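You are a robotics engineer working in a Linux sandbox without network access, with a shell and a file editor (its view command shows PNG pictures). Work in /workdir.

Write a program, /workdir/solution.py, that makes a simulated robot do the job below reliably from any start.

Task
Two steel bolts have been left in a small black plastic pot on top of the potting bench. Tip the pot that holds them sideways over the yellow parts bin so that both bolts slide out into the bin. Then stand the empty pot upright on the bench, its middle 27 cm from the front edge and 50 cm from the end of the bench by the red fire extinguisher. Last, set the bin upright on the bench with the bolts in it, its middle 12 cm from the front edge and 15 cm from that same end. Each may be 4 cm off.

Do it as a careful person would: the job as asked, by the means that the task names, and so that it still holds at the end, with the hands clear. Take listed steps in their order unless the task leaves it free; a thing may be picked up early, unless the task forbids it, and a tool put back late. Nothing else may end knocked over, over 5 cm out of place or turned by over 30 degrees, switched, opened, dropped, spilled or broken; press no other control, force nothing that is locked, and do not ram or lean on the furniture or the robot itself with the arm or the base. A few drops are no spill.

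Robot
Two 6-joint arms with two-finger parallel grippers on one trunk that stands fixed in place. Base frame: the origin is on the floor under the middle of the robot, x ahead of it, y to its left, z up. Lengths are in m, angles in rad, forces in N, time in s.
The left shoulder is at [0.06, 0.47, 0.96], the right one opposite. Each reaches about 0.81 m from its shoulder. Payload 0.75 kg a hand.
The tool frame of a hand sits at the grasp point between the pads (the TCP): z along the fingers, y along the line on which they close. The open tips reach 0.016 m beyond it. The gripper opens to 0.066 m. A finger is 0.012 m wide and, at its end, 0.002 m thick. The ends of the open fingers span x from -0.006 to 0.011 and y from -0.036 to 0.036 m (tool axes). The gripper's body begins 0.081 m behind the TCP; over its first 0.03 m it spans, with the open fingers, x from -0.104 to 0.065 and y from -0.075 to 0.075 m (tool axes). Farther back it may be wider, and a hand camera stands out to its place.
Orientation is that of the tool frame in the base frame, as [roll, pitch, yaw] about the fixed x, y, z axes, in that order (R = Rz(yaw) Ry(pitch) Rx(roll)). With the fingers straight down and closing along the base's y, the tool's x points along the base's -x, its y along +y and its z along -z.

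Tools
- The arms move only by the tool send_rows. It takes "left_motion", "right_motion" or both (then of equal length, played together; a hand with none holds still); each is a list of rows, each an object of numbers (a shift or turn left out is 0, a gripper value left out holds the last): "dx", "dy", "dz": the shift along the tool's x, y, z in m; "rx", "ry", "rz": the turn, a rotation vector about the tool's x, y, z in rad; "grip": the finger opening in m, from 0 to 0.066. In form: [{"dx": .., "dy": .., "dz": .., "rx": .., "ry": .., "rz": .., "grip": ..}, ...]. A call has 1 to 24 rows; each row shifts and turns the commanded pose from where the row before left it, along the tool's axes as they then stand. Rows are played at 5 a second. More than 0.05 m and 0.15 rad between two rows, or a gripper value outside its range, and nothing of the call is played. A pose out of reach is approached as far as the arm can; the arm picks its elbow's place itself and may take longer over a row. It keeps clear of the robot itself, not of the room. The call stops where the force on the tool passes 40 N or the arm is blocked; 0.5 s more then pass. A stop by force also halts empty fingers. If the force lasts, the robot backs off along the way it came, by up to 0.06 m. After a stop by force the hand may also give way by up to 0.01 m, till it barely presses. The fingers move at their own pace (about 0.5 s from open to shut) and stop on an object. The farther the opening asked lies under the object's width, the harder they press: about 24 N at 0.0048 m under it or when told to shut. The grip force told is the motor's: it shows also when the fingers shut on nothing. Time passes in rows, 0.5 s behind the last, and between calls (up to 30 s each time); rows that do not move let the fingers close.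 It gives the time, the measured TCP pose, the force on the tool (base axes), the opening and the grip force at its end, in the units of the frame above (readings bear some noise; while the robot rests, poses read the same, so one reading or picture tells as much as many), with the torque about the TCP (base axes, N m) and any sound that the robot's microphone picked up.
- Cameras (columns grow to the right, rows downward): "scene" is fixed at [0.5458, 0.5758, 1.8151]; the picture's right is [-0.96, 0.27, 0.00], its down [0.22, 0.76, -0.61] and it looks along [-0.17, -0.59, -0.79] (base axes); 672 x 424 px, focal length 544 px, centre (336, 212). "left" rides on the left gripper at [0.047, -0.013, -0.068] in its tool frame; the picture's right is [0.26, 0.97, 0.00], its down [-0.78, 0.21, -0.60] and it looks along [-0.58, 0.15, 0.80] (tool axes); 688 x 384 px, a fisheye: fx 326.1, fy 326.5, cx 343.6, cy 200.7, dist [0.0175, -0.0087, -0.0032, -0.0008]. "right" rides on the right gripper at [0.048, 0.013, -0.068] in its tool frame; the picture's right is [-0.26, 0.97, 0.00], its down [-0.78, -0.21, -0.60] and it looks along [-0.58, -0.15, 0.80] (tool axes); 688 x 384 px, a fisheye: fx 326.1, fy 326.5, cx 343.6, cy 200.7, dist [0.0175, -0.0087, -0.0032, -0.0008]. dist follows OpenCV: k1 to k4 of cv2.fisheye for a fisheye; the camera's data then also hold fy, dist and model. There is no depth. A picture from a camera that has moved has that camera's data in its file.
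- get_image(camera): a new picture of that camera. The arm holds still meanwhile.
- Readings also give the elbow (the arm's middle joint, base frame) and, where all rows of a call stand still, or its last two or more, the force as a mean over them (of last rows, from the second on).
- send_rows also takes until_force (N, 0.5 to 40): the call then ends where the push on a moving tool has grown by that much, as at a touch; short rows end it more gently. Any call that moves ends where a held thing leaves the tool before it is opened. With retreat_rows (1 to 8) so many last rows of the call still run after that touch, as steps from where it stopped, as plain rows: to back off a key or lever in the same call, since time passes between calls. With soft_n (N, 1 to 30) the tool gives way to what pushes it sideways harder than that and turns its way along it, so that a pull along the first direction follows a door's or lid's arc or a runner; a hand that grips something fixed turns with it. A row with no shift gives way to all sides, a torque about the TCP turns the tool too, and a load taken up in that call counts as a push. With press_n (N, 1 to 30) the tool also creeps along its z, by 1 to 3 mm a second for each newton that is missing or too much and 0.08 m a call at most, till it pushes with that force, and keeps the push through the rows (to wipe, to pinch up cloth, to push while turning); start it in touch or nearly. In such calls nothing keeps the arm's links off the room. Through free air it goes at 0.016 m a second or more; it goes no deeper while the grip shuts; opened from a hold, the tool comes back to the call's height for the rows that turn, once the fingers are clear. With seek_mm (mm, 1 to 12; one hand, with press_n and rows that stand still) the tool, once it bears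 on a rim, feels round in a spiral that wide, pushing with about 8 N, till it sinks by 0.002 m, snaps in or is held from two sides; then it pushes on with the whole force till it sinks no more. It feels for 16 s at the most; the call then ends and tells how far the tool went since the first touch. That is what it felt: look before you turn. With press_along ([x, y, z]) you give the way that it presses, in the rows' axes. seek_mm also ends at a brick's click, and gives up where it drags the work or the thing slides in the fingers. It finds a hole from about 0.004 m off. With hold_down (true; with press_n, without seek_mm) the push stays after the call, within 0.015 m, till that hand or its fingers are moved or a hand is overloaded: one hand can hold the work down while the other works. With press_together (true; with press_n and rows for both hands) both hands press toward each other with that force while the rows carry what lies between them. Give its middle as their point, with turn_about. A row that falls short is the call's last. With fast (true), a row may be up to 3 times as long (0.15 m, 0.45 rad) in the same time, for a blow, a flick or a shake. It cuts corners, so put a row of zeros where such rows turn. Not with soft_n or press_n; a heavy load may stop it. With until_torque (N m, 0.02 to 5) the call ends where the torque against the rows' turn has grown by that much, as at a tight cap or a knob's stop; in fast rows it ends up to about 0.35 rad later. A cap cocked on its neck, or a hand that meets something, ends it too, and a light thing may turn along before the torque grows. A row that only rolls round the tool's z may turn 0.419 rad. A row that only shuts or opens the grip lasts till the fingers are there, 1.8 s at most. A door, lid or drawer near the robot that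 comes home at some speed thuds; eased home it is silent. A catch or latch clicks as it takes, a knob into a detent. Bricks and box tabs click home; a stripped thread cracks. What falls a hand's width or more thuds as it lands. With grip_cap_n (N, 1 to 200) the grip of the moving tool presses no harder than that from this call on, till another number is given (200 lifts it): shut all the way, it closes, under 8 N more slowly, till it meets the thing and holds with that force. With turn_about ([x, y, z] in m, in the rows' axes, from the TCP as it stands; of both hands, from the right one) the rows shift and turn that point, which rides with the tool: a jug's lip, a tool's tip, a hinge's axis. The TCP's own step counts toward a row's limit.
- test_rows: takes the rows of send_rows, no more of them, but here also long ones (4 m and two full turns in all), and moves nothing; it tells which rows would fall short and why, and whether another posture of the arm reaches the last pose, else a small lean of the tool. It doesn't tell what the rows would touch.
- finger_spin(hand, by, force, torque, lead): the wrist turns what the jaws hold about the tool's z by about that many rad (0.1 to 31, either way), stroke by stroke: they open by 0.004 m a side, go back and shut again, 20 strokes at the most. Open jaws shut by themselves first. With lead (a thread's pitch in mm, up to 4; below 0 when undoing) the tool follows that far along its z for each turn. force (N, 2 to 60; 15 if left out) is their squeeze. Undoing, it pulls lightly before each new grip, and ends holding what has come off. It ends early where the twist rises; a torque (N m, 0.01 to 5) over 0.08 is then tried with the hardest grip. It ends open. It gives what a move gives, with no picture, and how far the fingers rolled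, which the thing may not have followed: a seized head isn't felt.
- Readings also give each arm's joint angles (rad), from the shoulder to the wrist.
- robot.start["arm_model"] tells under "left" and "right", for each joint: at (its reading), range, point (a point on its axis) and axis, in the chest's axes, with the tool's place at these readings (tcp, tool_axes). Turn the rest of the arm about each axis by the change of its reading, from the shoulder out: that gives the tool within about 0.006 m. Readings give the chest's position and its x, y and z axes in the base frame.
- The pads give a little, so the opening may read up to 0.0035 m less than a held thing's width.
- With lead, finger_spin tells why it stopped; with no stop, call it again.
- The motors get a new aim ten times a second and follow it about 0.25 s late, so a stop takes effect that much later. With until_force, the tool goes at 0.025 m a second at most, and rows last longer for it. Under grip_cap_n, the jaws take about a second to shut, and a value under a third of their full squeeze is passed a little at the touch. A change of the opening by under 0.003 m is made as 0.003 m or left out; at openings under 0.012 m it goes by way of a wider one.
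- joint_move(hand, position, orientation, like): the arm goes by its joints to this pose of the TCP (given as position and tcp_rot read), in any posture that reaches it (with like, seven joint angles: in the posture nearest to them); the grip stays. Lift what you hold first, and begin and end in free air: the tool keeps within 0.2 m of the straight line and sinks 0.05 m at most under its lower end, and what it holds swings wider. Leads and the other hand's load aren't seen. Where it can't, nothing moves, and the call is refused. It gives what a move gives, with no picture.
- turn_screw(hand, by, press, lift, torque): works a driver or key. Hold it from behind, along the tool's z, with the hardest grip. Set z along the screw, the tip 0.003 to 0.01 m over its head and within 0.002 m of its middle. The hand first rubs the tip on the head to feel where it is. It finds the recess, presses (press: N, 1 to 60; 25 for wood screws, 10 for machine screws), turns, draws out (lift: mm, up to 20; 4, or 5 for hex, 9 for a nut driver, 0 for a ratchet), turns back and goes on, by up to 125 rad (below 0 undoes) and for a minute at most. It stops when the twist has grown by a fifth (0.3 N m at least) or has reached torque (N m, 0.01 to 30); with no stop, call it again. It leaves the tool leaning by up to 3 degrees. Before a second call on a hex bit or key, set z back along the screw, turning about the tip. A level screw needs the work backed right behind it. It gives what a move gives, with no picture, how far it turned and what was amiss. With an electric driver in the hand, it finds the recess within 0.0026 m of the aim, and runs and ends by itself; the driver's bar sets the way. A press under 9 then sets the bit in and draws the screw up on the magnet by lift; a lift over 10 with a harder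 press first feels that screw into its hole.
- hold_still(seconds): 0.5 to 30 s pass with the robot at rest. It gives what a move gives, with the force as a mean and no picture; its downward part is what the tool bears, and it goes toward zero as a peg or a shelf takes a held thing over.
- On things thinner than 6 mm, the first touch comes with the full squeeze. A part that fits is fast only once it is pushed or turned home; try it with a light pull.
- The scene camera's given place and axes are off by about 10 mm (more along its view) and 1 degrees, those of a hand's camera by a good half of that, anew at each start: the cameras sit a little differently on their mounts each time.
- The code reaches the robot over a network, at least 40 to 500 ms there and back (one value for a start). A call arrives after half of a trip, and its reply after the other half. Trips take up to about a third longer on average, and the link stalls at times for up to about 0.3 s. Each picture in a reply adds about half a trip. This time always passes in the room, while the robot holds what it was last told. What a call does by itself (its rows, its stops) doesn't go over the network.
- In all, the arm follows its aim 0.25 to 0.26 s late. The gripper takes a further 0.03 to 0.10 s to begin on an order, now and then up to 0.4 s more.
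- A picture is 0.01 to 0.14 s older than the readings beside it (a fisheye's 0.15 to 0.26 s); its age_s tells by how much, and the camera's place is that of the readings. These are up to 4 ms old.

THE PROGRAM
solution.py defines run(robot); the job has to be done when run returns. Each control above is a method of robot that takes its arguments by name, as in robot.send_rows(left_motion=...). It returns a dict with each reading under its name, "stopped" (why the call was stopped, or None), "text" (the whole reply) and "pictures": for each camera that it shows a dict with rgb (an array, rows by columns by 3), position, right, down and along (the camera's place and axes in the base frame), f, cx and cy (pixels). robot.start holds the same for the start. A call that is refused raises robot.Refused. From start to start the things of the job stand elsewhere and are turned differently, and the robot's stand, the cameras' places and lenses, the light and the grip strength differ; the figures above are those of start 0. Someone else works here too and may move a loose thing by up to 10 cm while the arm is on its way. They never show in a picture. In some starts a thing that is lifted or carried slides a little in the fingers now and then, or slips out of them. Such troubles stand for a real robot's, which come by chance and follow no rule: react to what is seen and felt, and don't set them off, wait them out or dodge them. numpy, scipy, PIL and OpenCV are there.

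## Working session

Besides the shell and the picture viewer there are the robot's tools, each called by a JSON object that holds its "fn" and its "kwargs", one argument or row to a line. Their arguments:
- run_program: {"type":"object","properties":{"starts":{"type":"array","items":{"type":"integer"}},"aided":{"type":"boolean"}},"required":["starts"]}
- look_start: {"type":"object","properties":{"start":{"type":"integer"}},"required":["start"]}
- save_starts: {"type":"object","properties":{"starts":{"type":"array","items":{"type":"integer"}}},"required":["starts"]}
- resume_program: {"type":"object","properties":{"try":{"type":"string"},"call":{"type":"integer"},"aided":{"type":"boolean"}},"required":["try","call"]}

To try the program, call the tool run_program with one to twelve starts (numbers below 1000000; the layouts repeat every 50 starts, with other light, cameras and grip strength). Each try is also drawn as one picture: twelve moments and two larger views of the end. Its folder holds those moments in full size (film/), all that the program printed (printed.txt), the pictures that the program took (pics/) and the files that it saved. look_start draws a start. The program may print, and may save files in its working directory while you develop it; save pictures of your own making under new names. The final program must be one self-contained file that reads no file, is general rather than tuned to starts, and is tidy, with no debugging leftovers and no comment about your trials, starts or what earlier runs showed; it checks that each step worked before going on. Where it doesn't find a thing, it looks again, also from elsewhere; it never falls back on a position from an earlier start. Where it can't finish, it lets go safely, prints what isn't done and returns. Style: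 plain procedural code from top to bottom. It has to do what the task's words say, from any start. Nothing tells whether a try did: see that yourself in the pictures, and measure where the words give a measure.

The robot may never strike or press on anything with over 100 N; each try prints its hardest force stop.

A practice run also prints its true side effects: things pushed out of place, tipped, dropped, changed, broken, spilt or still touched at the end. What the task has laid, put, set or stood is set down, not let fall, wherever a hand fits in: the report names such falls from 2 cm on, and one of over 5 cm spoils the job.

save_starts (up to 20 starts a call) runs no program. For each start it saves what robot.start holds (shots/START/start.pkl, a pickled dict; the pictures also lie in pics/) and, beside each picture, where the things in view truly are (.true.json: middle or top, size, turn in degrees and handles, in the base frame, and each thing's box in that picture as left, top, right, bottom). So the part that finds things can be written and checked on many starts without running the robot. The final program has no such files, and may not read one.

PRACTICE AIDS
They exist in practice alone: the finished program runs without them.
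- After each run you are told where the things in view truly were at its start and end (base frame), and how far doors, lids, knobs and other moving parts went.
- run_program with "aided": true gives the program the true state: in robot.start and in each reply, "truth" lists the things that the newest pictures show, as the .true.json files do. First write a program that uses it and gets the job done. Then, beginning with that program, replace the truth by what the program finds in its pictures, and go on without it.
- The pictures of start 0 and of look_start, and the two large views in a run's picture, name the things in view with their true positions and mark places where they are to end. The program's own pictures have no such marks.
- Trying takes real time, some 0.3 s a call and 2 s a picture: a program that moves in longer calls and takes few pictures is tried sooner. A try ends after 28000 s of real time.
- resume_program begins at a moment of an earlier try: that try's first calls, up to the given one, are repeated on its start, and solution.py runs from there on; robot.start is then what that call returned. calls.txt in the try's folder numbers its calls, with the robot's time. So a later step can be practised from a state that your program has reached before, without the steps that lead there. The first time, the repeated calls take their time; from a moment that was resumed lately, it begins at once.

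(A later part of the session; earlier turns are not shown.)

```bash
cd /workdir; ls; ls dev; wc -l dev/p*.py; cat dev/build.sh; cat dev/dbg.py; cat dev/p0_head.py
```

```text
dev
pics
runs
shots
solution.py
start0
summ.py
aided.py
build.sh
data.py
dbg.py
exp1.py
exp2.py
gv.py
hv.py
kin.py
lv.py
mont.py
p0_head.py
p1_see.py
p2_plan.py
p3_main.py
rect.py
rect2.py
rect3.py
study.py
study2.py
t1.py
t10.py
t2.py
t3.py
t4.py
t5.py
t6.py
t7.py
t8.py
t9.py
tplan.py
tsee.py
z.py
  297 dev/p0_head.py
  212 dev/p1_see.py
  170 dev/p2_plan.py
  329 dev/p3_main.py
 1008 total
cd /workdir/dev; cat p0_head.py p1_see.py p2_plan.py p3_main.py $1 > ../solution.py; python -c "exec(open('/workdir/solution.py').read())"


# ================= development wrapper =================
import pickle as _pk, sys as _sys, traceback as _tb
_real_run = run
_JOB = {}
_real_snap = snap
def snap(job, camera):
    p = _real_snap(job, camera); _JOB['job'] = job; e = job['robot'].log[-1]
    e['job'] = {k: _pk.loads(_pk.dumps(job[k])) for k in ('mount', 'lens', 'corner', 'pot', 'bin', 'load', 'view', 'steel') if k in job}
    return p
class _Spy:
    def __init__(s, robot):
        s._r = robot; s.start = robot.start; s.Refused = robot.Refused; s.log = []; s.last = robot.start; s.n = 0; s.seen = {}
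        s.note('start', {}, robot.start)
    def note(s, name, kw, r):
        if 'clock' in r: s.last = r
        stack = [f.name for f in _tb.extract_stack()[:-2] if f.filename.endswith('solution.py')][2:]
        e = dict(n=s.n, name=name, stack=stack, kw={k: (len(v) if isinstance(v, list) and k.endswith('motion') else v) for k, v in kw.items()},
                 reading={k: v for k, v in s.last.items() if k not in ('pictures', 'truth', 'arm_model')}, truth=r.get('truth'), pictures={})
        if 'job' in _JOB: e['aim'] = dict(_JOB['job']['aim'])
        for c, p in r.get('pictures', {}).items():
            e['pictures'][c] = dict(p, rgb=cv2.imencode('.png', p['rgb'])[1])
        s.log.append(e); s.n += 1
        if name != 'get_image':
            odd = r.get('stopped') or (r.get('heard') if 'tip_pot' not in stack else None)
            if odd: print(f'  [{s.n-1} t={s.last["clock"]}]', '>'.join(stack[-4:]), odd[:70])
    def __getattr__(s, name):
        def call(**kw):
            r = getattr(s._r, name)(**kw); s.note(name, kw, r); return r
        return call
def run(robot):
    np.set_printoptions(precision=3, suppress=True, linewidth=200)
    spy = _Spy(robot)
    try: _real_run(spy)
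    finally:
        _pk.dump(spy.log, open('log.pkl', 'wb')); j = _JOB['job']
        print('corner', j.get('corner'), 'tips', j['tips'], 'steel', {k: round(float(v), 2) for k, v in j['steel'].items()})
"""Tip two bolts out of a pot into a parts bin, then stand pot and bin at their places on the bench."""
import itertools

import cv2
import numpy as np
from scipy.optimize import least_squares
from scipy.spatial.transform import Rotation

TIP = "tip both bolts from the pot into the bin"
STAND = "stand the pot at its place"
SET = "set the bin at its place"

# Places, measured from the bench's front edge and from its end by the fire extinguisher.
POT_PLACE = np.array([0.27, 0.50])
BIN_PLACE = np.array([0.12, 0.15])

# The bench, and the length of it that is left free for the job.
BENCH_HEIGHT = 0.88
SLAB_THICKNESS = 0.035
FREE_LENGTH = 0.74

# The parts of the base frame's floor plan that are searched for the things and for the bench's corner.
SEARCH_AREA = ((0.25, -0.42), (0.75, 0.55))
CORNER_AREA = ((0.17, -0.53), (0.47, -0.17))

# Outlines are rounded rectangles: half of the straight width, half of the straight length, corner radius.
POT = {"name": "pot", "height": 0.093, "rim": (0.0, 0.0, 0.050), "foot": (0.0, 0.0, 0.032), "taper": 0.10,
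       "pinch": 0.011}
BIN = {"name": "bin", "height": 0.075, "rim": (0.043, 0.078, 0.0125), "foot": (0.043, 0.078, 0.0115), "taper": 0.0,
       "pinch": 0.018}

# The outline of an open fingertip as its hand's camera sees it, in tool axes.
FINGERTIP = np.array([[0.0110, 0.0384, 0.001], [0.0075, 0.033, 0.016], [-0.0022, 0.033, 0.016], [-0.0049, 0.033, 0.001]])

HANDS = ("left", "right")
OPEN = 0.066
HOVER = 0.12
CARRY_HEIGHT = 0.105
BIN_LIFT = 0.025
POUR_LEAD = 0.022
POUR_CLEARANCE = 0.03
UP = np.array([0.0, 0.0, 1.0])


class Setback(Exception):
    """A step went wrong and has to be begun again."""


class Unfinished(Exception):
    """The job can't be carried on."""


# ---------------------------------------------------------------- geometry

def turn(axis, angle):
    """Rotation matrices about the x, y or z axis."""
    angle = np.asarray(angle, float)
    i, j = {"x": (1, 2), "y": (2, 0), "z": (0, 1)}[axis]
    matrix = np.zeros(angle.shape + (3, 3))
    matrix[..., 3 - i - j, 3 - i - j] = 1.0
    matrix[..., i, i] = matrix[..., j, j] = np.cos(angle)
    matrix[..., j, i] = np.sin(angle)
    matrix[..., i, j] = -np.sin(angle)
    return matrix


def pose(rotation, position):
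    rotation, position = np.asarray(rotation, float), np.asarray(position, float)
    frame = np.zeros(np.broadcast_shapes(rotation.shape[:-2], position.shape[:-1]) + (4, 4))
    frame[..., :3, :3] = rotation
    frame[..., :3, 3] = position
    frame[..., 3, 3] = 1.0
    return frame


def shifted(frame, offset):
    return pose(frame[..., :3, :3], frame[..., :3, 3] + offset)


def raised(frame, height):
    return shifted(frame, np.multiply.outer(height, UP))


def carried(frame, points):
    """Points given in a frame, or in each of many frames, in base coordinates."""
    return points @ np.swapaxes(frame[..., :3, :3], -1, -2) + frame[..., None, :3, 3]


def bearing(vector):
    return np.arctan2(vector[..., 1], vector[..., 0])


def level(angle):
    """Horizontal unit vectors with these bearings."""
    return np.stack([np.cos(angle), np.sin(angle), np.zeros_like(angle)], -1)


def wrapped(angle):
    return (angle + np.pi) % (2 * np.pi) - np.pi


def outline(size, height):
    """Points round a rounded rectangle, and the outward normal at each."""
    half_width, half_length, radius = size
    normals = level(np.arange(12 if half_length else 48) * np.pi / (6 if half_length else 24))
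    points = np.sign(normals.round(6)) * [half_width, half_length, 0.0] + radius * normals
    if half_length:
        for index, count in ((0, 6), (3, 3), (6, 6), (9, 3)):
            along = np.cross(UP, normals[index]) * [half_width, half_length, 0.0]
            steps = np.delete(np.linspace(-1, 1, 2 * count + 1), count)
            points = np.vstack([points, points[index] + np.outer(steps, along)])
            normals = np.vstack([normals, np.tile(normals[index], (len(steps), 1))])
    return points + height * UP, normals


def body_points(shape):
    """Points on a thing, in its own frame, whose origin is the middle of its rim."""
    waist = np.add(shape["rim"], shape["foot"]) / 2
    return np.vstack([outline(size, -depth * shape["height"])[0][::2]
                      for size, depth in ((shape["rim"], 0.0), (waist, 0.5), (shape["foot"], 1.0))])


def finger_points(opening):
    return np.array([[0.002, side * (opening / 2 + thickness), z] for side in (1, -1)
                     for thickness, z in ((0.002, 0.016), (0.013, -0.01), (0.026, -0.04), (0.04, -0.07))])


def palm_points():
    """Points on the gripper's rails, its two camera housings and the wrist."""
    boxes = (((-0.025, 0.025), (-0.075, -0.04, 0.04, 0.075), (-0.081, -0.105)),
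             ((-0.108, -0.08, -0.05), (-0.023, 0.023), (-0.081, -0.125)),
             ((0.065,), (-0.023, 0.023), (-0.06, -0.085)),
             ((-0.035, 0.035), (-0.035, 0.035), (-0.16, -0.23)))
    return np.array([point for box in boxes for point in itertools.product(*box)])


def side_distance(shape, frame, points):
    """How far points lie outside a standing thing's rim, seen from above."""
    half_width, half_length, radius = shape["rim"]
    beyond = np.abs((points - frame[:3, 3]) @ frame[:3, :2]) - [half_width, half_length]
    return np.linalg.norm(np.maximum(beyond, 0), axis=-1) + np.minimum(beyond.max(-1), 0) - radius


def gap(shape, frame, points):
    """The least distance between points and a standing thing, taken as solid."""
    return np.maximum(side_distance(shape, frame, points), points[..., 2] - frame[2, 3]).min()


def standing(shape, place, yaw):
    return pose(turn("z", yaw), [place[0], place[1], BENCH_HEIGHT + shape["height"]])


# ---------------------------------------------------------------- the arms

def arm_geometry(start, hand):
    """Link lengths and joint limits of an arm, whose last three axes meet in one point."""
    model = start["arm_model"][hand]
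    points, angles = np.array(model["point"]), model["at"]
    sense = np.sign(model["axis"][0][2])
    upper = points[3] - points[1]
    return {"shoulder": points[1] + start["chest position"], "sense": sense,
            "upper": np.linalg.norm(upper),
            "crook": np.arctan2(upper @ level(sense * angles[0]), upper[2]) - angles[1],
            "fore": np.linalg.norm(points[5] - points[3]),
            "palm": np.linalg.norm(model["tcp"] - points[5]),
            "limits": np.delete(model["range"], 2, axis=0)}


def forward(arm, joints):
    """Tool poses for joint angles."""
    q = np.moveaxis(joints, -1, 0)
    swing = turn("z", arm["sense"] * q[0])
    upper = swing @ turn("y", q[1] + arm["crook"])
    fore = swing @ turn("y", q[1] + q[2])
    tool = fore @ turn("z", arm["sense"] * q[3]) @ turn("y", q[4]) @ turn("z", arm["sense"] * q[5])
    return pose(tool, arm["shoulder"] + arm["upper"] * upper[..., 2] + arm["fore"] * fore[..., 2]
                + arm["palm"] * tool[..., 2])


def inverse(arm, frames):
    """Joint angles for tool poses, with the elbow up and the wrist unflipped, and the reach left over."""
    a, b = arm["upper"], arm["fore"]
    wrist = frames[..., :3, 3] - arm["palm"] * frames[..., :3, 2] - arm["shoulder"]
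    span = np.linalg.norm(wrist, axis=-1)
    line = np.arccos(wrist[..., 2] / span)
    upper = line - np.arccos(np.clip((a * a + span * span - b * b) / (2 * a * span), -1, 1)) - arm["crook"]
    fore = line + np.arccos(np.clip((b * b + span * span - a * a) / (2 * b * span), -1, 1))
    rest = np.swapaxes(turn("z", bearing(wrist)) @ turn("y", fore), -1, -2) @ frames[..., :3, :3]
    joints = [arm["sense"] * bearing(wrist), upper, fore - upper,
              arm["sense"] * np.arctan2(rest[..., 1, 2], rest[..., 0, 2]),
              np.arccos(np.clip(rest[..., 2, 2], -1, 1)),
              arm["sense"] * np.arctan2(rest[..., 2, 1], -rest[..., 2, 0])]
    return np.stack(joints, -1), a + b - span


def ease(arm, path):
    """How well an arm can follow poses: its distance (rad) from joint ends, a straight wrist and full stretch."""
    joints, spare = inverse(arm, path)
    joints = np.unwrap(joints, axis=0)
    ends = np.minimum(joints - arm["limits"][:, 0], arm["limits"][:, 1] - joints).min()
    return min(ends, joints[:, 4].min() - 0.15, 15 * spare.min())


def joint_path(arm, begin, end, count=40):
    """Tool poses on the way between two poses when all joints turn evenly."""
    return forward(arm, np.linspace(inverse(arm, begin)[0], inverse(arm, end)[0], count))


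def reach_bearing(arm, frame):
    return bearing(frame[:3, 3] - arm["shoulder"])


# ---------------------------------------------------------------- moving

def measured(job, hand):
    reading = job["reading"]
    return pose(Rotation.from_euler("xyz", reading[hand + "_tcp_rot"]).as_matrix(), reading[hand + "_position"])


def resampled(path, stride, twist):
    """Evenly paced poses along a path, at most a stride (m) and a twist (rad) apart."""
    turns = Rotation.from_matrix(np.swapaxes(path[:-1, :3, :3], 1, 2) @ path[1:, :3, :3])
    shifts = np.diff(path[:, :3, 3], axis=0)
    rows = np.maximum(np.linalg.norm(shifts, axis=1) / stride, turns.magnitude() / twist) + 1e-6
    marks = np.concatenate([[0.0], np.cumsum(rows)])
    at = np.interp(np.linspace(0, marks[-1], int(np.ceil(marks[-1])) + 1), marks, np.arange(len(path)))
    index = np.minimum(at.astype(int), len(path) - 2)
    part = (at - index)[:, None]
    return pose(path[index, :3, :3] @ Rotation.from_rotvec(part * turns.as_rotvec()[index]).as_matrix(),
                path[index, :3, 3] + part * shifts[index])


def follow(job, hand, path, stride=0.04, twist=0.13, grip=None):
    """Lead the commanded pose along a path."""
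    path = resampled(np.concatenate([job["aim"][hand][None], np.reshape(path, (-1, 4, 4))]), stride, twist)
    steps = np.linalg.inv(path[:-1]) @ path[1:]
    values = np.hstack([steps[:, :3, 3], Rotation.from_matrix(steps[:, :3, :3]).as_rotvec()])
    rows = [dict(zip(("dx", "dy", "dz", "rx", "ry", "rz"), row)) for row in values.tolist()]
    if grip is not None:
        rows[0]["grip"] = grip
    for first in range(0, len(rows), 24):
        job["reading"] = job["robot"].send_rows(**{hand + "_motion": rows[first:first + 24]})
        if job["reading"]["stopped"]:
            job["aim"][hand] = measured(job, hand)
            raise Setback(job["reading"]["stopped"])
    job["aim"][hand] = path[-1]
    if job["load"] and job["load"]["hand"] == hand and not pinching(job, hand):
        raise Setback(f"the {job['load']['shape']['name']} has slipped from the fingers")


def pinching(job, hand):
    return 0.001 < job["reading"][hand + "_gripper_width"] < 0.025


def set_grip(job, hand, opening):
    follow(job, hand, job["aim"][hand], grip=opening)


def rise(job, hand, height, **options):
    """Draw the hand straight up to a height above the bench, unless it is there already."""
    lack = BENCH_HEIGHT + height - job["aim"][hand][2, 3]
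    if lack > 0.001:
        follow(job, hand, raised(job["aim"][hand], lack), **options)


def travel(job, hand, target):
    """Take the open hand to a pose above the things, without dipping on the way."""
    rise(job, hand, 0.17)
    path = joint_path(job["arms"][hand], job["aim"][hand], target)
    path[:, 2, 3] = np.maximum(path[:, 2, 3], min(path[0, 2, 3], target[2, 3]))
    follow(job, hand, path[1:], grip=OPEN)


def park(job, hands):
    """Take hands to their resting poses in front of the shoulders, out of the cameras' and each other's way."""
    for hand in hands:
        home = pose(turn("y", np.pi), job["arms"][hand]["shoulder"] + [0.24, 0.0, 0.2])
        if np.abs(job["aim"][hand] - home).max() > 0.03:
            travel(job, hand, home)


def call_up(job, hand, target):
    park(job, [other for other in HANDS if other != hand])
    travel(job, hand, target)


def home_in(job, hand, target, tolerance, rounds=2):
    """Make up for the arm's sag and friction by aiming past the target. Gives the aim's offset from the target."""
    for _ in range(rounds):
        miss = target[:3, 3] - measured(job, hand)[:3, 3]
        aim = shifted(job["aim"][hand], miss)
        if np.linalg.norm(miss) < tolerance or np.linalg.norm(aim[:3, 3] - target[:3, 3]) > 0.05:
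            break
        follow(job, hand, aim, stride=0.01)
    return job["aim"][hand][:3, 3] - target[:3, 3]
```

```bash
cd /workdir; cat dev/p1_see.py
```

```text
# ---------------------------------------------------------------- seeing

def project(picture, points):
    """Pixel columns and rows of points in a picture."""
    rays = points - picture["position"]
    x, y, z = (rays @ picture[axis] for axis in ("right", "down", "along"))
    if picture.get("model") == "fisheye":
        aside = np.maximum(np.hypot(x, y), 1e-9)
        angle = np.minimum(np.arctan2(aside, z), 1.5)
        scale = angle * (1 + sum(k * angle ** (2 * n + 2) for n, k in enumerate(picture["dist"]))) / aside
    else:
        scale = 1 / np.maximum(z, 1e-6)
    return picture["cx"] + picture["f"] * scale * x, picture["cy"] + picture.get("fy", picture["f"]) * scale * y


def sample(picture, layer, points):
    """Values of an image layer at points; not a number where a point is out of view."""
    columns, rows = project(picture, points)
    height, width = layer.shape[:2]
    seen = (columns > 1) & (columns < width - 2) & (rows > 1) & (rows < height - 2)
    if picture.get("model") == "fisheye":
        seen &= np.hypot(columns - picture["cx"], rows - picture["cy"]) < 1.04 * picture["f"]
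    flat = [np.float32(np.where(seen, axis, 0)).reshape(-1, axis.shape[-1]) for axis in (columns, rows)]
    values = np.concatenate([cv2.remap(layer, flat[0][i:i + 30000], flat[1][i:i + 30000], cv2.INTER_LINEAR)
                             for i in range(0, len(flat[0]), 30000)]).reshape(seen.shape + layer.shape[2:])
    values[~seen] = np.nan
    return values


def ramp(values, low, high):
    return np.float32(np.clip((values - low) / (high - low), 0, 1))


def colour_layers(picture):
    """How much each pixel looks like the black pot and like the yellow bin, and the bench's colour."""
    rgb = cv2.GaussianBlur(np.float32(picture["rgb"]), (0, 0), 0.7)
    red, green, blue = np.moveaxis(rgb, -1, 0)
    yellow = (np.minimum(red, green) - blue) / (np.maximum(red, green) + 12)
    x, y = np.meshgrid(np.arange(0.3, 0.56, 0.01), np.arange(-0.35, 0.5, 0.01))
    top = sample(picture, rgb, np.stack([x, y, np.full_like(x, BENCH_HEIGHT)], -1)).reshape(-1, 3)
    top = top[(top[:, 0] > 1.2 * top[:, 2] + 8) & (top[:, 2] > 0.45 * top[:, 1]) & (top[:, 0] > top[:, 1])]
    wood = np.median(top, axis=0) if len(top) > 20 else np.array([130.0, 100.0, 70.0])
    wood_yellow = (wood[1] - wood[2]) / (wood[0] + 12)
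    return {"rgb": rgb, "wood": wood,
            "pot": ramp(red + 0.5 * (red - blue), 0.8 * wood[0], 0.4 * wood[0]),
            "bin": ramp(yellow, wood_yellow + 0.13, wood_yellow + 0.3)}


def camera_pose(picture):
    return pose(np.stack([picture[axis] for axis in ("right", "down", "along")], 1), picture["position"])


def mounting_error(picture):
    """How clearly the open fingertips show, and how far they say the camera sits from its given place (tool axes)."""
    tool = picture["tool"]
    light = np.log(cv2.GaussianBlur(np.float32(picture["rgb"]).max(axis=-1), (0, 0), 1.0) + 10)
    edge = np.vstack([np.linspace(a, b, 6, endpoint=False) for a, b in zip(FINGERTIP, FINGERTIP[1:])])
    rings = [np.vstack([edge + step, (edge + step) * [1, -1, 1]]) for step in np.outer([1, -1], [0.001, -0.001, 0])]
    shifts = np.array(list(itertools.product(np.linspace(-0.016, 0.016, 33), repeat=3)))
    outside, inside = (sample(picture, light, carried(tool, ring) - (shifts @ tool[:3, :3].T)[:, None])
                       for ring in rings)
    scores = np.nan_to_num(np.clip(outside - inside, -0.6, 0.6)).mean(-1)
    return scores.max(), shifts[scores >= scores.max() - 0.018].mean(0)


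def snap(job, camera):
    """A new picture with its colour layers. A hand's camera is placed by the clearest sight of its fingertips."""
    picture = dict(job["robot"].get_image(camera=camera)["pictures"][camera])
    if camera in HANDS:
        picture["tool"] = camera_pose(picture) @ np.linalg.inv(job["lens"][camera])
        if job["mount"][camera][0] < 0.55 and job["reading"][camera + "_gripper_width"] > OPEN - 0.002:
            job["mount"][camera] = max(job["mount"][camera], mounting_error(picture), key=lambda error: error[0])
        picture["position"] = picture["position"] + picture["tool"][:3, :3] @ job["mount"][camera][1]
    picture.update(colour_layers(picture))
    return picture


def silhouette(shape, frames, eye):
    """A thing's outline as seen from an eye, laid into the plane of its rim: points and normals in its frame."""
    rim, normals = outline(shape["rim"], 0.0)
    foot = outline(shape["foot"], -shape["height"])[0]
    eye = ((eye - frames[..., :3, 3])[..., None, :] @ frames[..., :3, :3])
    foot = eye + (foot - eye) * eye[..., 2:] / (eye[..., 2:] + shape["height"])
    wider = ((foot - rim) * normals).sum(-1) > 0
    return np.where(wider[..., None], foot, rim), normals


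def match(picture, shape, frames, margin=0.005):
    """How well a thing fits the picture in each of these poses, from -1 to 1."""
    points, normals = silhouette(shape, frames, picture["position"])
    inside, outside, core = (sample(picture, picture[shape["name"]], carried(frames, ring))
                             for ring in (points - margin * normals, points + margin * normals, 0.6 * points))
    belied = 1 - np.stack([inside, core])
    if shape is BIN:
        belied = belied * (1 - np.stack([sample(picture, picture["pot"], carried(frames, ring))
                                         for ring in (points - margin * normals, 0.6 * points)]))
    return np.nan_to_num(inside * (1 - outside)).mean(-1) - np.nan_to_num(belied).mean(-1).mean(0)


def edge_points(picture, shape, frame, reach):
    """The thing's edges in the picture within reach of its outline: their indices and their places."""
    points, normals = silhouette(shape, frame, picture["position"])
    steps = np.linspace(-1.5 * reach, 1.5 * reach, 37)
    lines = points[:, None] + steps[:, None] * normals[:, None]
    profile = sample(picture, picture[shape["name"]], carried(frame, lines.reshape(-1, 3)).reshape(lines.shape))
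    sums = np.cumsum(np.pad(profile, ((0, 0), (1, 0))), axis=1)
    inner, outer = (sums[:, 6:31] - sums[:, :25]) / 6, (sums[:, 13:] - sums[:, 7:32]) / 6
    drop = np.nan_to_num(inner - outer)
    best = np.argmax(drop * (1 - 0.3 * np.abs(steps[6:31]) / reach), axis=1)
    places = points + steps[6 + best, None] * normals
    good = drop[np.arange(len(best)), best] > 0.4
    if shape is BIN:
        good &= np.nan_to_num(sample(picture, picture["pot"], carried(frame, places + 0.003 * normals))) < 0.7
    return np.flatnonzero(good), carried(frame, places[good])


def varied(frame, change):
    """A pose shifted by change[:3] and turned by change[3:], both in its own axes."""
    return frame @ pose(Rotation.from_rotvec(change[3:]).as_matrix(), change[:3])


def edge_misfit(shape, frame, eye, index, places):
    points, normals = silhouette(shape, frame, eye)
    local = (np.vstack([eye, places]) - frame[:3, 3]) @ frame[:3, :3]
    rays = local[1:] - local[0]
    hits = local[0] - rays * local[0, 2] / np.minimum(rays[:, 2:], -1e-6)
    return ((hits - points[index]) * normals[index]).sum(1)


def fit(picture, shape, guess, leeway, reaches=(0.012, 0.008, 0.005, 0.005)):
    """Fit a thing's pose to its edges, within a leeway of shifts and turns. Also gives the share of edge found."""
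    eye = picture["position"]
    noise = max(0.0006, 0.0012 * np.linalg.norm(guess[:3, 3] - eye))
    change = np.zeros(6)
    for reach in reaches:
        index, places = edge_points(picture, shape, varied(guess, change * leeway), reach)
        if len(index) < 8:
            return guess, 0.0

        def misfit(trial):
            errors = edge_misfit(shape, varied(guess, trial * leeway), eye, index, places) / noise
            return np.concatenate([np.sign(errors) * np.sqrt(2 * np.log1p(errors ** 2 / 2)), trial])

        change = least_squares(misfit, change, diff_step=1e-3, max_nfev=20).x
    frame = varied(guess, change * leeway)
    agreeing = np.abs(edge_misfit(shape, frame, eye, index, places)) < 2.5 * noise
    return frame, agreeing.sum() / len(outline(shape["rim"], 0.0)[0])


def detect(picture, shape, low, high):
    """Search the bench between two corners for an upright thing. Gives its pose and the share of its edge seen."""
    step = 0.006 if shape is POT else 0.009
    x, y = np.meshgrid(np.arange(low[0], high[0], step), np.arange(low[1], high[1], step))
    middles = np.stack([x, y, np.full_like(x, BENCH_HEIGHT + shape["height"])], -1).reshape(-1, 3)
    rim = outline(shape["rim"], 0.0)[0]
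    filled = np.nan_to_num(sample(picture, picture[shape["name"]], middles[:, None] + 0.45 * rim[::4])).mean(1)
    middles = middles[filled > (0.6 if shape is POT else 0.2)]
    if not len(middles):
        return None, 0.0
    yaws = np.radians([0] if shape is POT else np.arange(0, 180, 7.5))
    frames = pose(turn("z", yaws)[:, None], middles).reshape(-1, 4, 4)
    scores = match(picture, shape, frames)
    height, lean = (0.008, 0.04) if picture.get("model") == "fisheye" else (0.0, 0.0)
    leeway = np.array([0.02, 0.02, height, lean, lean, 0.0 if shape is POT else 0.2])
    frame, share = fit(picture, shape, frames[np.argmax(scores)], leeway)
    return frame, min(share, 0.1 + match(picture, shape, frame))


def find_corner(picture, low, high):
    """Search between two places for the bench's front right corner. Gives it, and the share of its edges seen."""
    tint = np.diff(np.log((picture["rgb"] + 8) / (picture["wood"] + 8)), axis=-1)
    top = ramp(np.linalg.norm(tint, axis=-1), 0.2, 0.08) * (1 - picture["pot"])
    x, y = np.meshgrid(np.arange(low[0], high[0], 0.004), np.arange(low[1], high[1], 0.004))
    corners = np.stack([x, y, np.full_like(x, BENCH_HEIGHT)], -1).reshape(-1, 3)
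    frames = pose(turn("z", np.radians(np.arange(-6, 7, 2)))[:, None], corners).reshape(-1, 4, 4)
    scores = []
    for axis, across in enumerate(np.eye(3)[:2]):
        edge = carried(frames, np.outer(np.linspace(0.012, 0.13, 12), np.eye(3)[1 - axis]))
        # From outside, the boundary that shows is the lower edge of the slab.
        edge[..., 2] -= SLAB_THICKNESS * (picture["position"][axis] < edge[..., axis])
        inside, outside = (sample(picture, top, edge + side * 0.005 * across) for side in (1, -1))
        scores.append(np.nan_to_num(inside * (1 - outside)).mean(-1))
    scores = np.sqrt(scores[0] * scores[1])
    places = frames[:, :2, 3]
    best = (scores >= 0.9 * scores.max()) & (np.linalg.norm(places - places[np.argmax(scores)], axis=1) < 0.015)
    return places[best].mean(0), scores.max()


def find_held_pot(picture, hold):
    """Where the pot sits in the fingers, which it may have swung or slid in. Gives the hold and the share seen."""
    tool, grip = picture["tool"], hold[:3, 3]
    guesses = []
    for swing, rock, slide in itertools.product(np.radians([-20, -10, 0, 10, 20]), np.radians([-12, 0, 12]),
                                                (0.006, 0.0, -0.006, -0.012)):
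        rotation = turn("y", swing) @ turn("x", rock)
        guesses.append(tool @ np.linalg.inv(hold) @ pose(rotation, grip - rotation @ (grip - slide * UP)))
    scores = match(picture, POT, np.array(guesses))
    leeway = np.array([0.004, 0.006, 0.006, 0.1, 0.1, 0.0])
    frame, share = max((fit(picture, POT, guesses[index], leeway) for index in np.argsort(-scores)[:5]),
                       key=lambda result: result[1])
    return np.linalg.inv(frame) @ tool, share


def glint(picture, frame):
    """How much bright detail shows on the pot's black floor, as bolts give it."""
    x, y = np.meshgrid(*2 * [np.arange(-0.045, 0.0451, 0.0015)])
    floor = np.stack([x, y, np.full_like(x, 0.012 - POT["height"])], -1)
    grey = np.nan_to_num(sample(picture, picture["rgb"].mean(-1), carried(frame, floor.reshape(-1, 3)).reshape(floor.shape)))
    detail = cv2.morphologyEx(grey, cv2.MORPH_TOPHAT, np.ones((11, 11), np.uint8))
    return np.percentile(detail[np.hypot(x, y) < 0.032], 97) / picture["wood"].mean()
```

```bash
cd /workdir; cat dev/p2_plan.py
```

```text
# ---------------------------------------------------------------- planning

def pinch(shape, outward, along, slant, slide=0.0):
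    """The tool's pose, in a thing's frame, for pinching the wall that faces outward.

    The fingers lean by the slant within the wall's plane and point along (+1 or -1) that wall.
    """
    half_width, half_length, radius = shape["rim"]
    normal = level(outward)
    tangent = along * np.cross(UP, normal)
    wall_up = np.cos(shape["taper"]) * UP + np.sin(shape["taper"]) * normal
    z = np.sin(slant) * tangent - np.cos(slant) * wall_up
    x = np.cos(slant) * tangent + np.sin(slant) * wall_up
    distance = np.abs(normal) @ [half_width, half_length, 0.0] + radius - 0.002
    return pose(np.stack([x, np.cross(z, x), z], 1), distance * normal + slide * tangent - shape["pinch"] * wall_up)


def room(job, path, opening, things, load=None):
    """The least distance of the hand and its load, along a path, from things and from the far part of the bench."""
    points = np.vstack([finger_points(opening), palm_points()] + ([] if load is None else [load]))
    points = carried(path, points).reshape(-1, 3)
    far = np.maximum(job["corner"][1] + FREE_LENGTH - points[:, 1], points[:, 2] - BENCH_HEIGHT - 0.15).min()
    return min([far + 0.02] + [gap(shape, job[shape["name"]], points) for shape in things])


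def merit(arm_ease, clearance):
    """One figure for a plan, below zero where it can't be carried out safely."""
    return min(arm_ease - 0.08, 12 * (clearance - 0.008), 0.3)


def station_merit(job, hand, shape, frame, hold, lift):
    """The merit of pinching, or letting go of, a thing that stands in this pose."""
    other = BIN if shape is POT else POT
    column = raised(frame @ hold, np.linspace(0, lift, 4))
    palm = carried(column[0], palm_points())
    clearance = min(room(job, column, OPEN, [other]), gap(shape, frame, palm) + 0.01,
                    palm[:, 2].min() - BENCH_HEIGHT)
    return merit(ease(job["arms"][hand], column), clearance)


def lift_needed(job, path, hold):
    """How far each of these tool poses has to be raised for hand and pot to pass just above the bin and the bench."""
    points = carried(path, np.vstack([carried(np.linalg.inv(hold), body_points(POT)), palm_points()]))
    aside = np.maximum(side_distance(BIN, job["bin"], points) - 0.025, 0)
    floor = np.maximum(job["bin"][2, 3] - 1.5 * aside, BENCH_HEIGHT)
    return (floor - points[..., 2]).max(axis=1) + POUR_CLEARANCE


def pot_transit(job, hold, begin, end):
    """Tool poses that carry the pot between two poses clear of the bin, or None if it would tip on the way."""
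    path = joint_path(job["arms"]["left"], begin, end)
    upright = (path @ np.linalg.inv(hold))[:, 2, 2]
    if upright.min() < min(upright[0], upright[-1], 0.8) - 0.1:
        return None
    return raised(path, np.maximum(lift_needed(job, path, hold), 0))


def pot_stations(job, place, hold, begin=None):
    """Poses of the pot at a place, turned for various headings of the hand, with their merits, best first.

    With a tool pose to begin from, they have to be reached from it with the pot in hand.
    """
    outward = bearing(place - job["arms"]["left"]["shoulder"][:2])
    options = []
    for offset in np.radians([-50, -40, -30, -20, 20, 30, 40, 50]):
        frame = standing(POT, place, outward + offset - bearing(hold[:3, 2]))
        value = station_merit(job, "left", POT, frame, hold, CARRY_HEIGHT) - 0.05 * abs(offset)
        if begin is not None and pot_transit(job, hold, begin, raised(frame @ hold, CARRY_HEIGHT)) is None:
            value = -1.0
        options.append((value, frame))
    return sorted(options, key=lambda option: -option[0])


def tipping_path(job, hold, lip_bearing, offset, slide, tilts):
    """Tool poses that tip the held pot over the bin, the bearings in which it pours, and its lip's heights.

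    The hand keeps its heading, the lip stays just short of the spot where the bolts are to land, and
    everything passes a little above the bin's rim.
    """
    landing = job["bin"][:3, 3] + slide * job["bin"][:3, 1]
    tipped = turn("y", tilts) @ turn("z", -lip_bearing)
    heading = bearing(landing - job["arms"]["left"]["shoulder"]) + offset
    flow = heading - bearing(tipped @ hold[:3, 2])
    tipped = turn("z", flow) @ tipped
    path = pose(tipped, landing - POUR_LEAD * level(flow) - tipped @ (POT["rim"][2] * level(lip_bearing))) @ hold
    lift = lift_needed(job, path, hold)
    return raised(path, lift), flow, lift


def plan_tipping(job, hold, begin, last_tilt):
    """The best way from a lifted pose over the bin and through the tipping: merit, approach, tipping path."""
    tilts = np.linspace(np.radians(65), last_tilt, 9)
    sliding = np.argmin(np.abs(tilts - np.radians(103)))
    along = np.sign(hold[1, 2])
    options = []
    for lip, offset, slide in itertools.product(np.radians([145, 160, 175, 190]),
                                                np.radians([-45, -35, -25, 25, 35, 45]), (0.0, -0.025, 0.025)):
        path, flow, lift = tipping_path(job, hold, along * lip, offset, slide, tilts)
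        value = merit(ease(job["arms"]["left"], path), 1.0)
        lengthwise = abs(level(flow[sliding]) @ job["bin"][:3, 1])
        options.append((value + 0.1 * lengthwise - 3 * abs(slide) - 4 * lift[sliding], value, path))
    for _, value, path in sorted(options, key=lambda option: -option[0]):
        approach = pot_transit(job, hold, begin, path[0]) if value > 0 else None
        if approach is not None:
            return value, approach, path
    return -1.0, None, None


def plan_pot_move(job, place, last_tilt):
    """The best hold for lifting the pot, tipping it if a tilt is given, and standing it at a place.

    Gives the merit, the hold and the pose of the pot that goes with it.
    """
    best = (0.0, None, None)
    for along in (-1, 1):
        hold = pinch(POT, 0.0, along, np.radians(45))
        for value, frame in pot_stations(job, job["pot"][:2, 3], hold):
            tool = raised(frame @ hold, CARRY_HEIGHT)
            if value > best[0] and last_tilt:
                tipping, _, path = plan_tipping(job, hold, tool, last_tilt)
                value, tool = min(value, tipping), path[0] if tipping > 0 else tool
            if value > best[0]:
                value = min(value, pot_stations(job, place, hold, tool)[0][0])
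            if value > best[0]:
                best = (value, hold, frame)
    return best


def plan_bin_move(job, hand, place):
    """The best hold on the bin for carrying it to a place: merit, hold, the bin's pose there."""
    arm = job["arms"][hand]
    best = (0.0, None, None)
    for wall, along, slant, slide in itertools.product(range(4), (1, -1), np.radians([-15, 0, 15, 25, 35, 45]),
                                                       (0.0, -0.02)):
        hold = pinch(BIN, wall * np.pi / 2, along, slant, slide)
        take = station_merit(job, hand, BIN, job["bin"], hold, 0.06)
        cost = 0.08 * (wall % 2) + 2 * abs(slide) + 0.03 * abs(slant - 0.4)
        if take * (1 - cost / 0.3) <= best[0]:
            continue
        load = carried(np.linalg.inv(hold), body_points(BIN))
        for spin in np.radians([0, -15, 15, -30, 30, -50, 50, -70, 70]):
            frame = standing(BIN, place, bearing(job["bin"][:3, 0]) + spin)
            path = slide_path(job["bin"], frame, BIN_LIFT) @ hold
            value = min(take, station_merit(job, hand, BIN, frame, hold, 0.06),
                        merit(ease(arm, path), room(job, path, 0.0, [POT], load) + 0.015))
            value *= 1 - (cost + 0.03 * abs(spin)) / 0.3
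            if value > best[0]:
                best = (value, hold, frame)
    return best


def slide_path(begin, end, height):
    """Poses of an upright thing on a straight, level way between two poses."""
    part = np.linspace(0, 1, 9)
    spin = wrapped(bearing(end[:3, 0]) - bearing(begin[:3, 0]))
    return raised(pose(turn("z", part * spin) @ begin[:3, :3],
                       begin[:3, 3] + part[:, None] * (end[:3, 3] - begin[:3, 3])), height)


def pot_room(job, place):
    """The gap between the bin and the pot if it stood at a place."""
    return side_distance(BIN, job["bin"], np.append(place, 0.0)) - POT["rim"][2]


def outlook(job, place, last_tilt):
    """The merit of the rest of the job with the bin standing where it does."""
    later = plan_bin_move(dict(job, pot=standing(POT, place, 0.0)), "right", job["corner"] + BIN_PLACE)[0]
    return min(plan_pot_move(job, place, last_tilt)[0], later + 0.05, 5 * pot_room(job, place))
```

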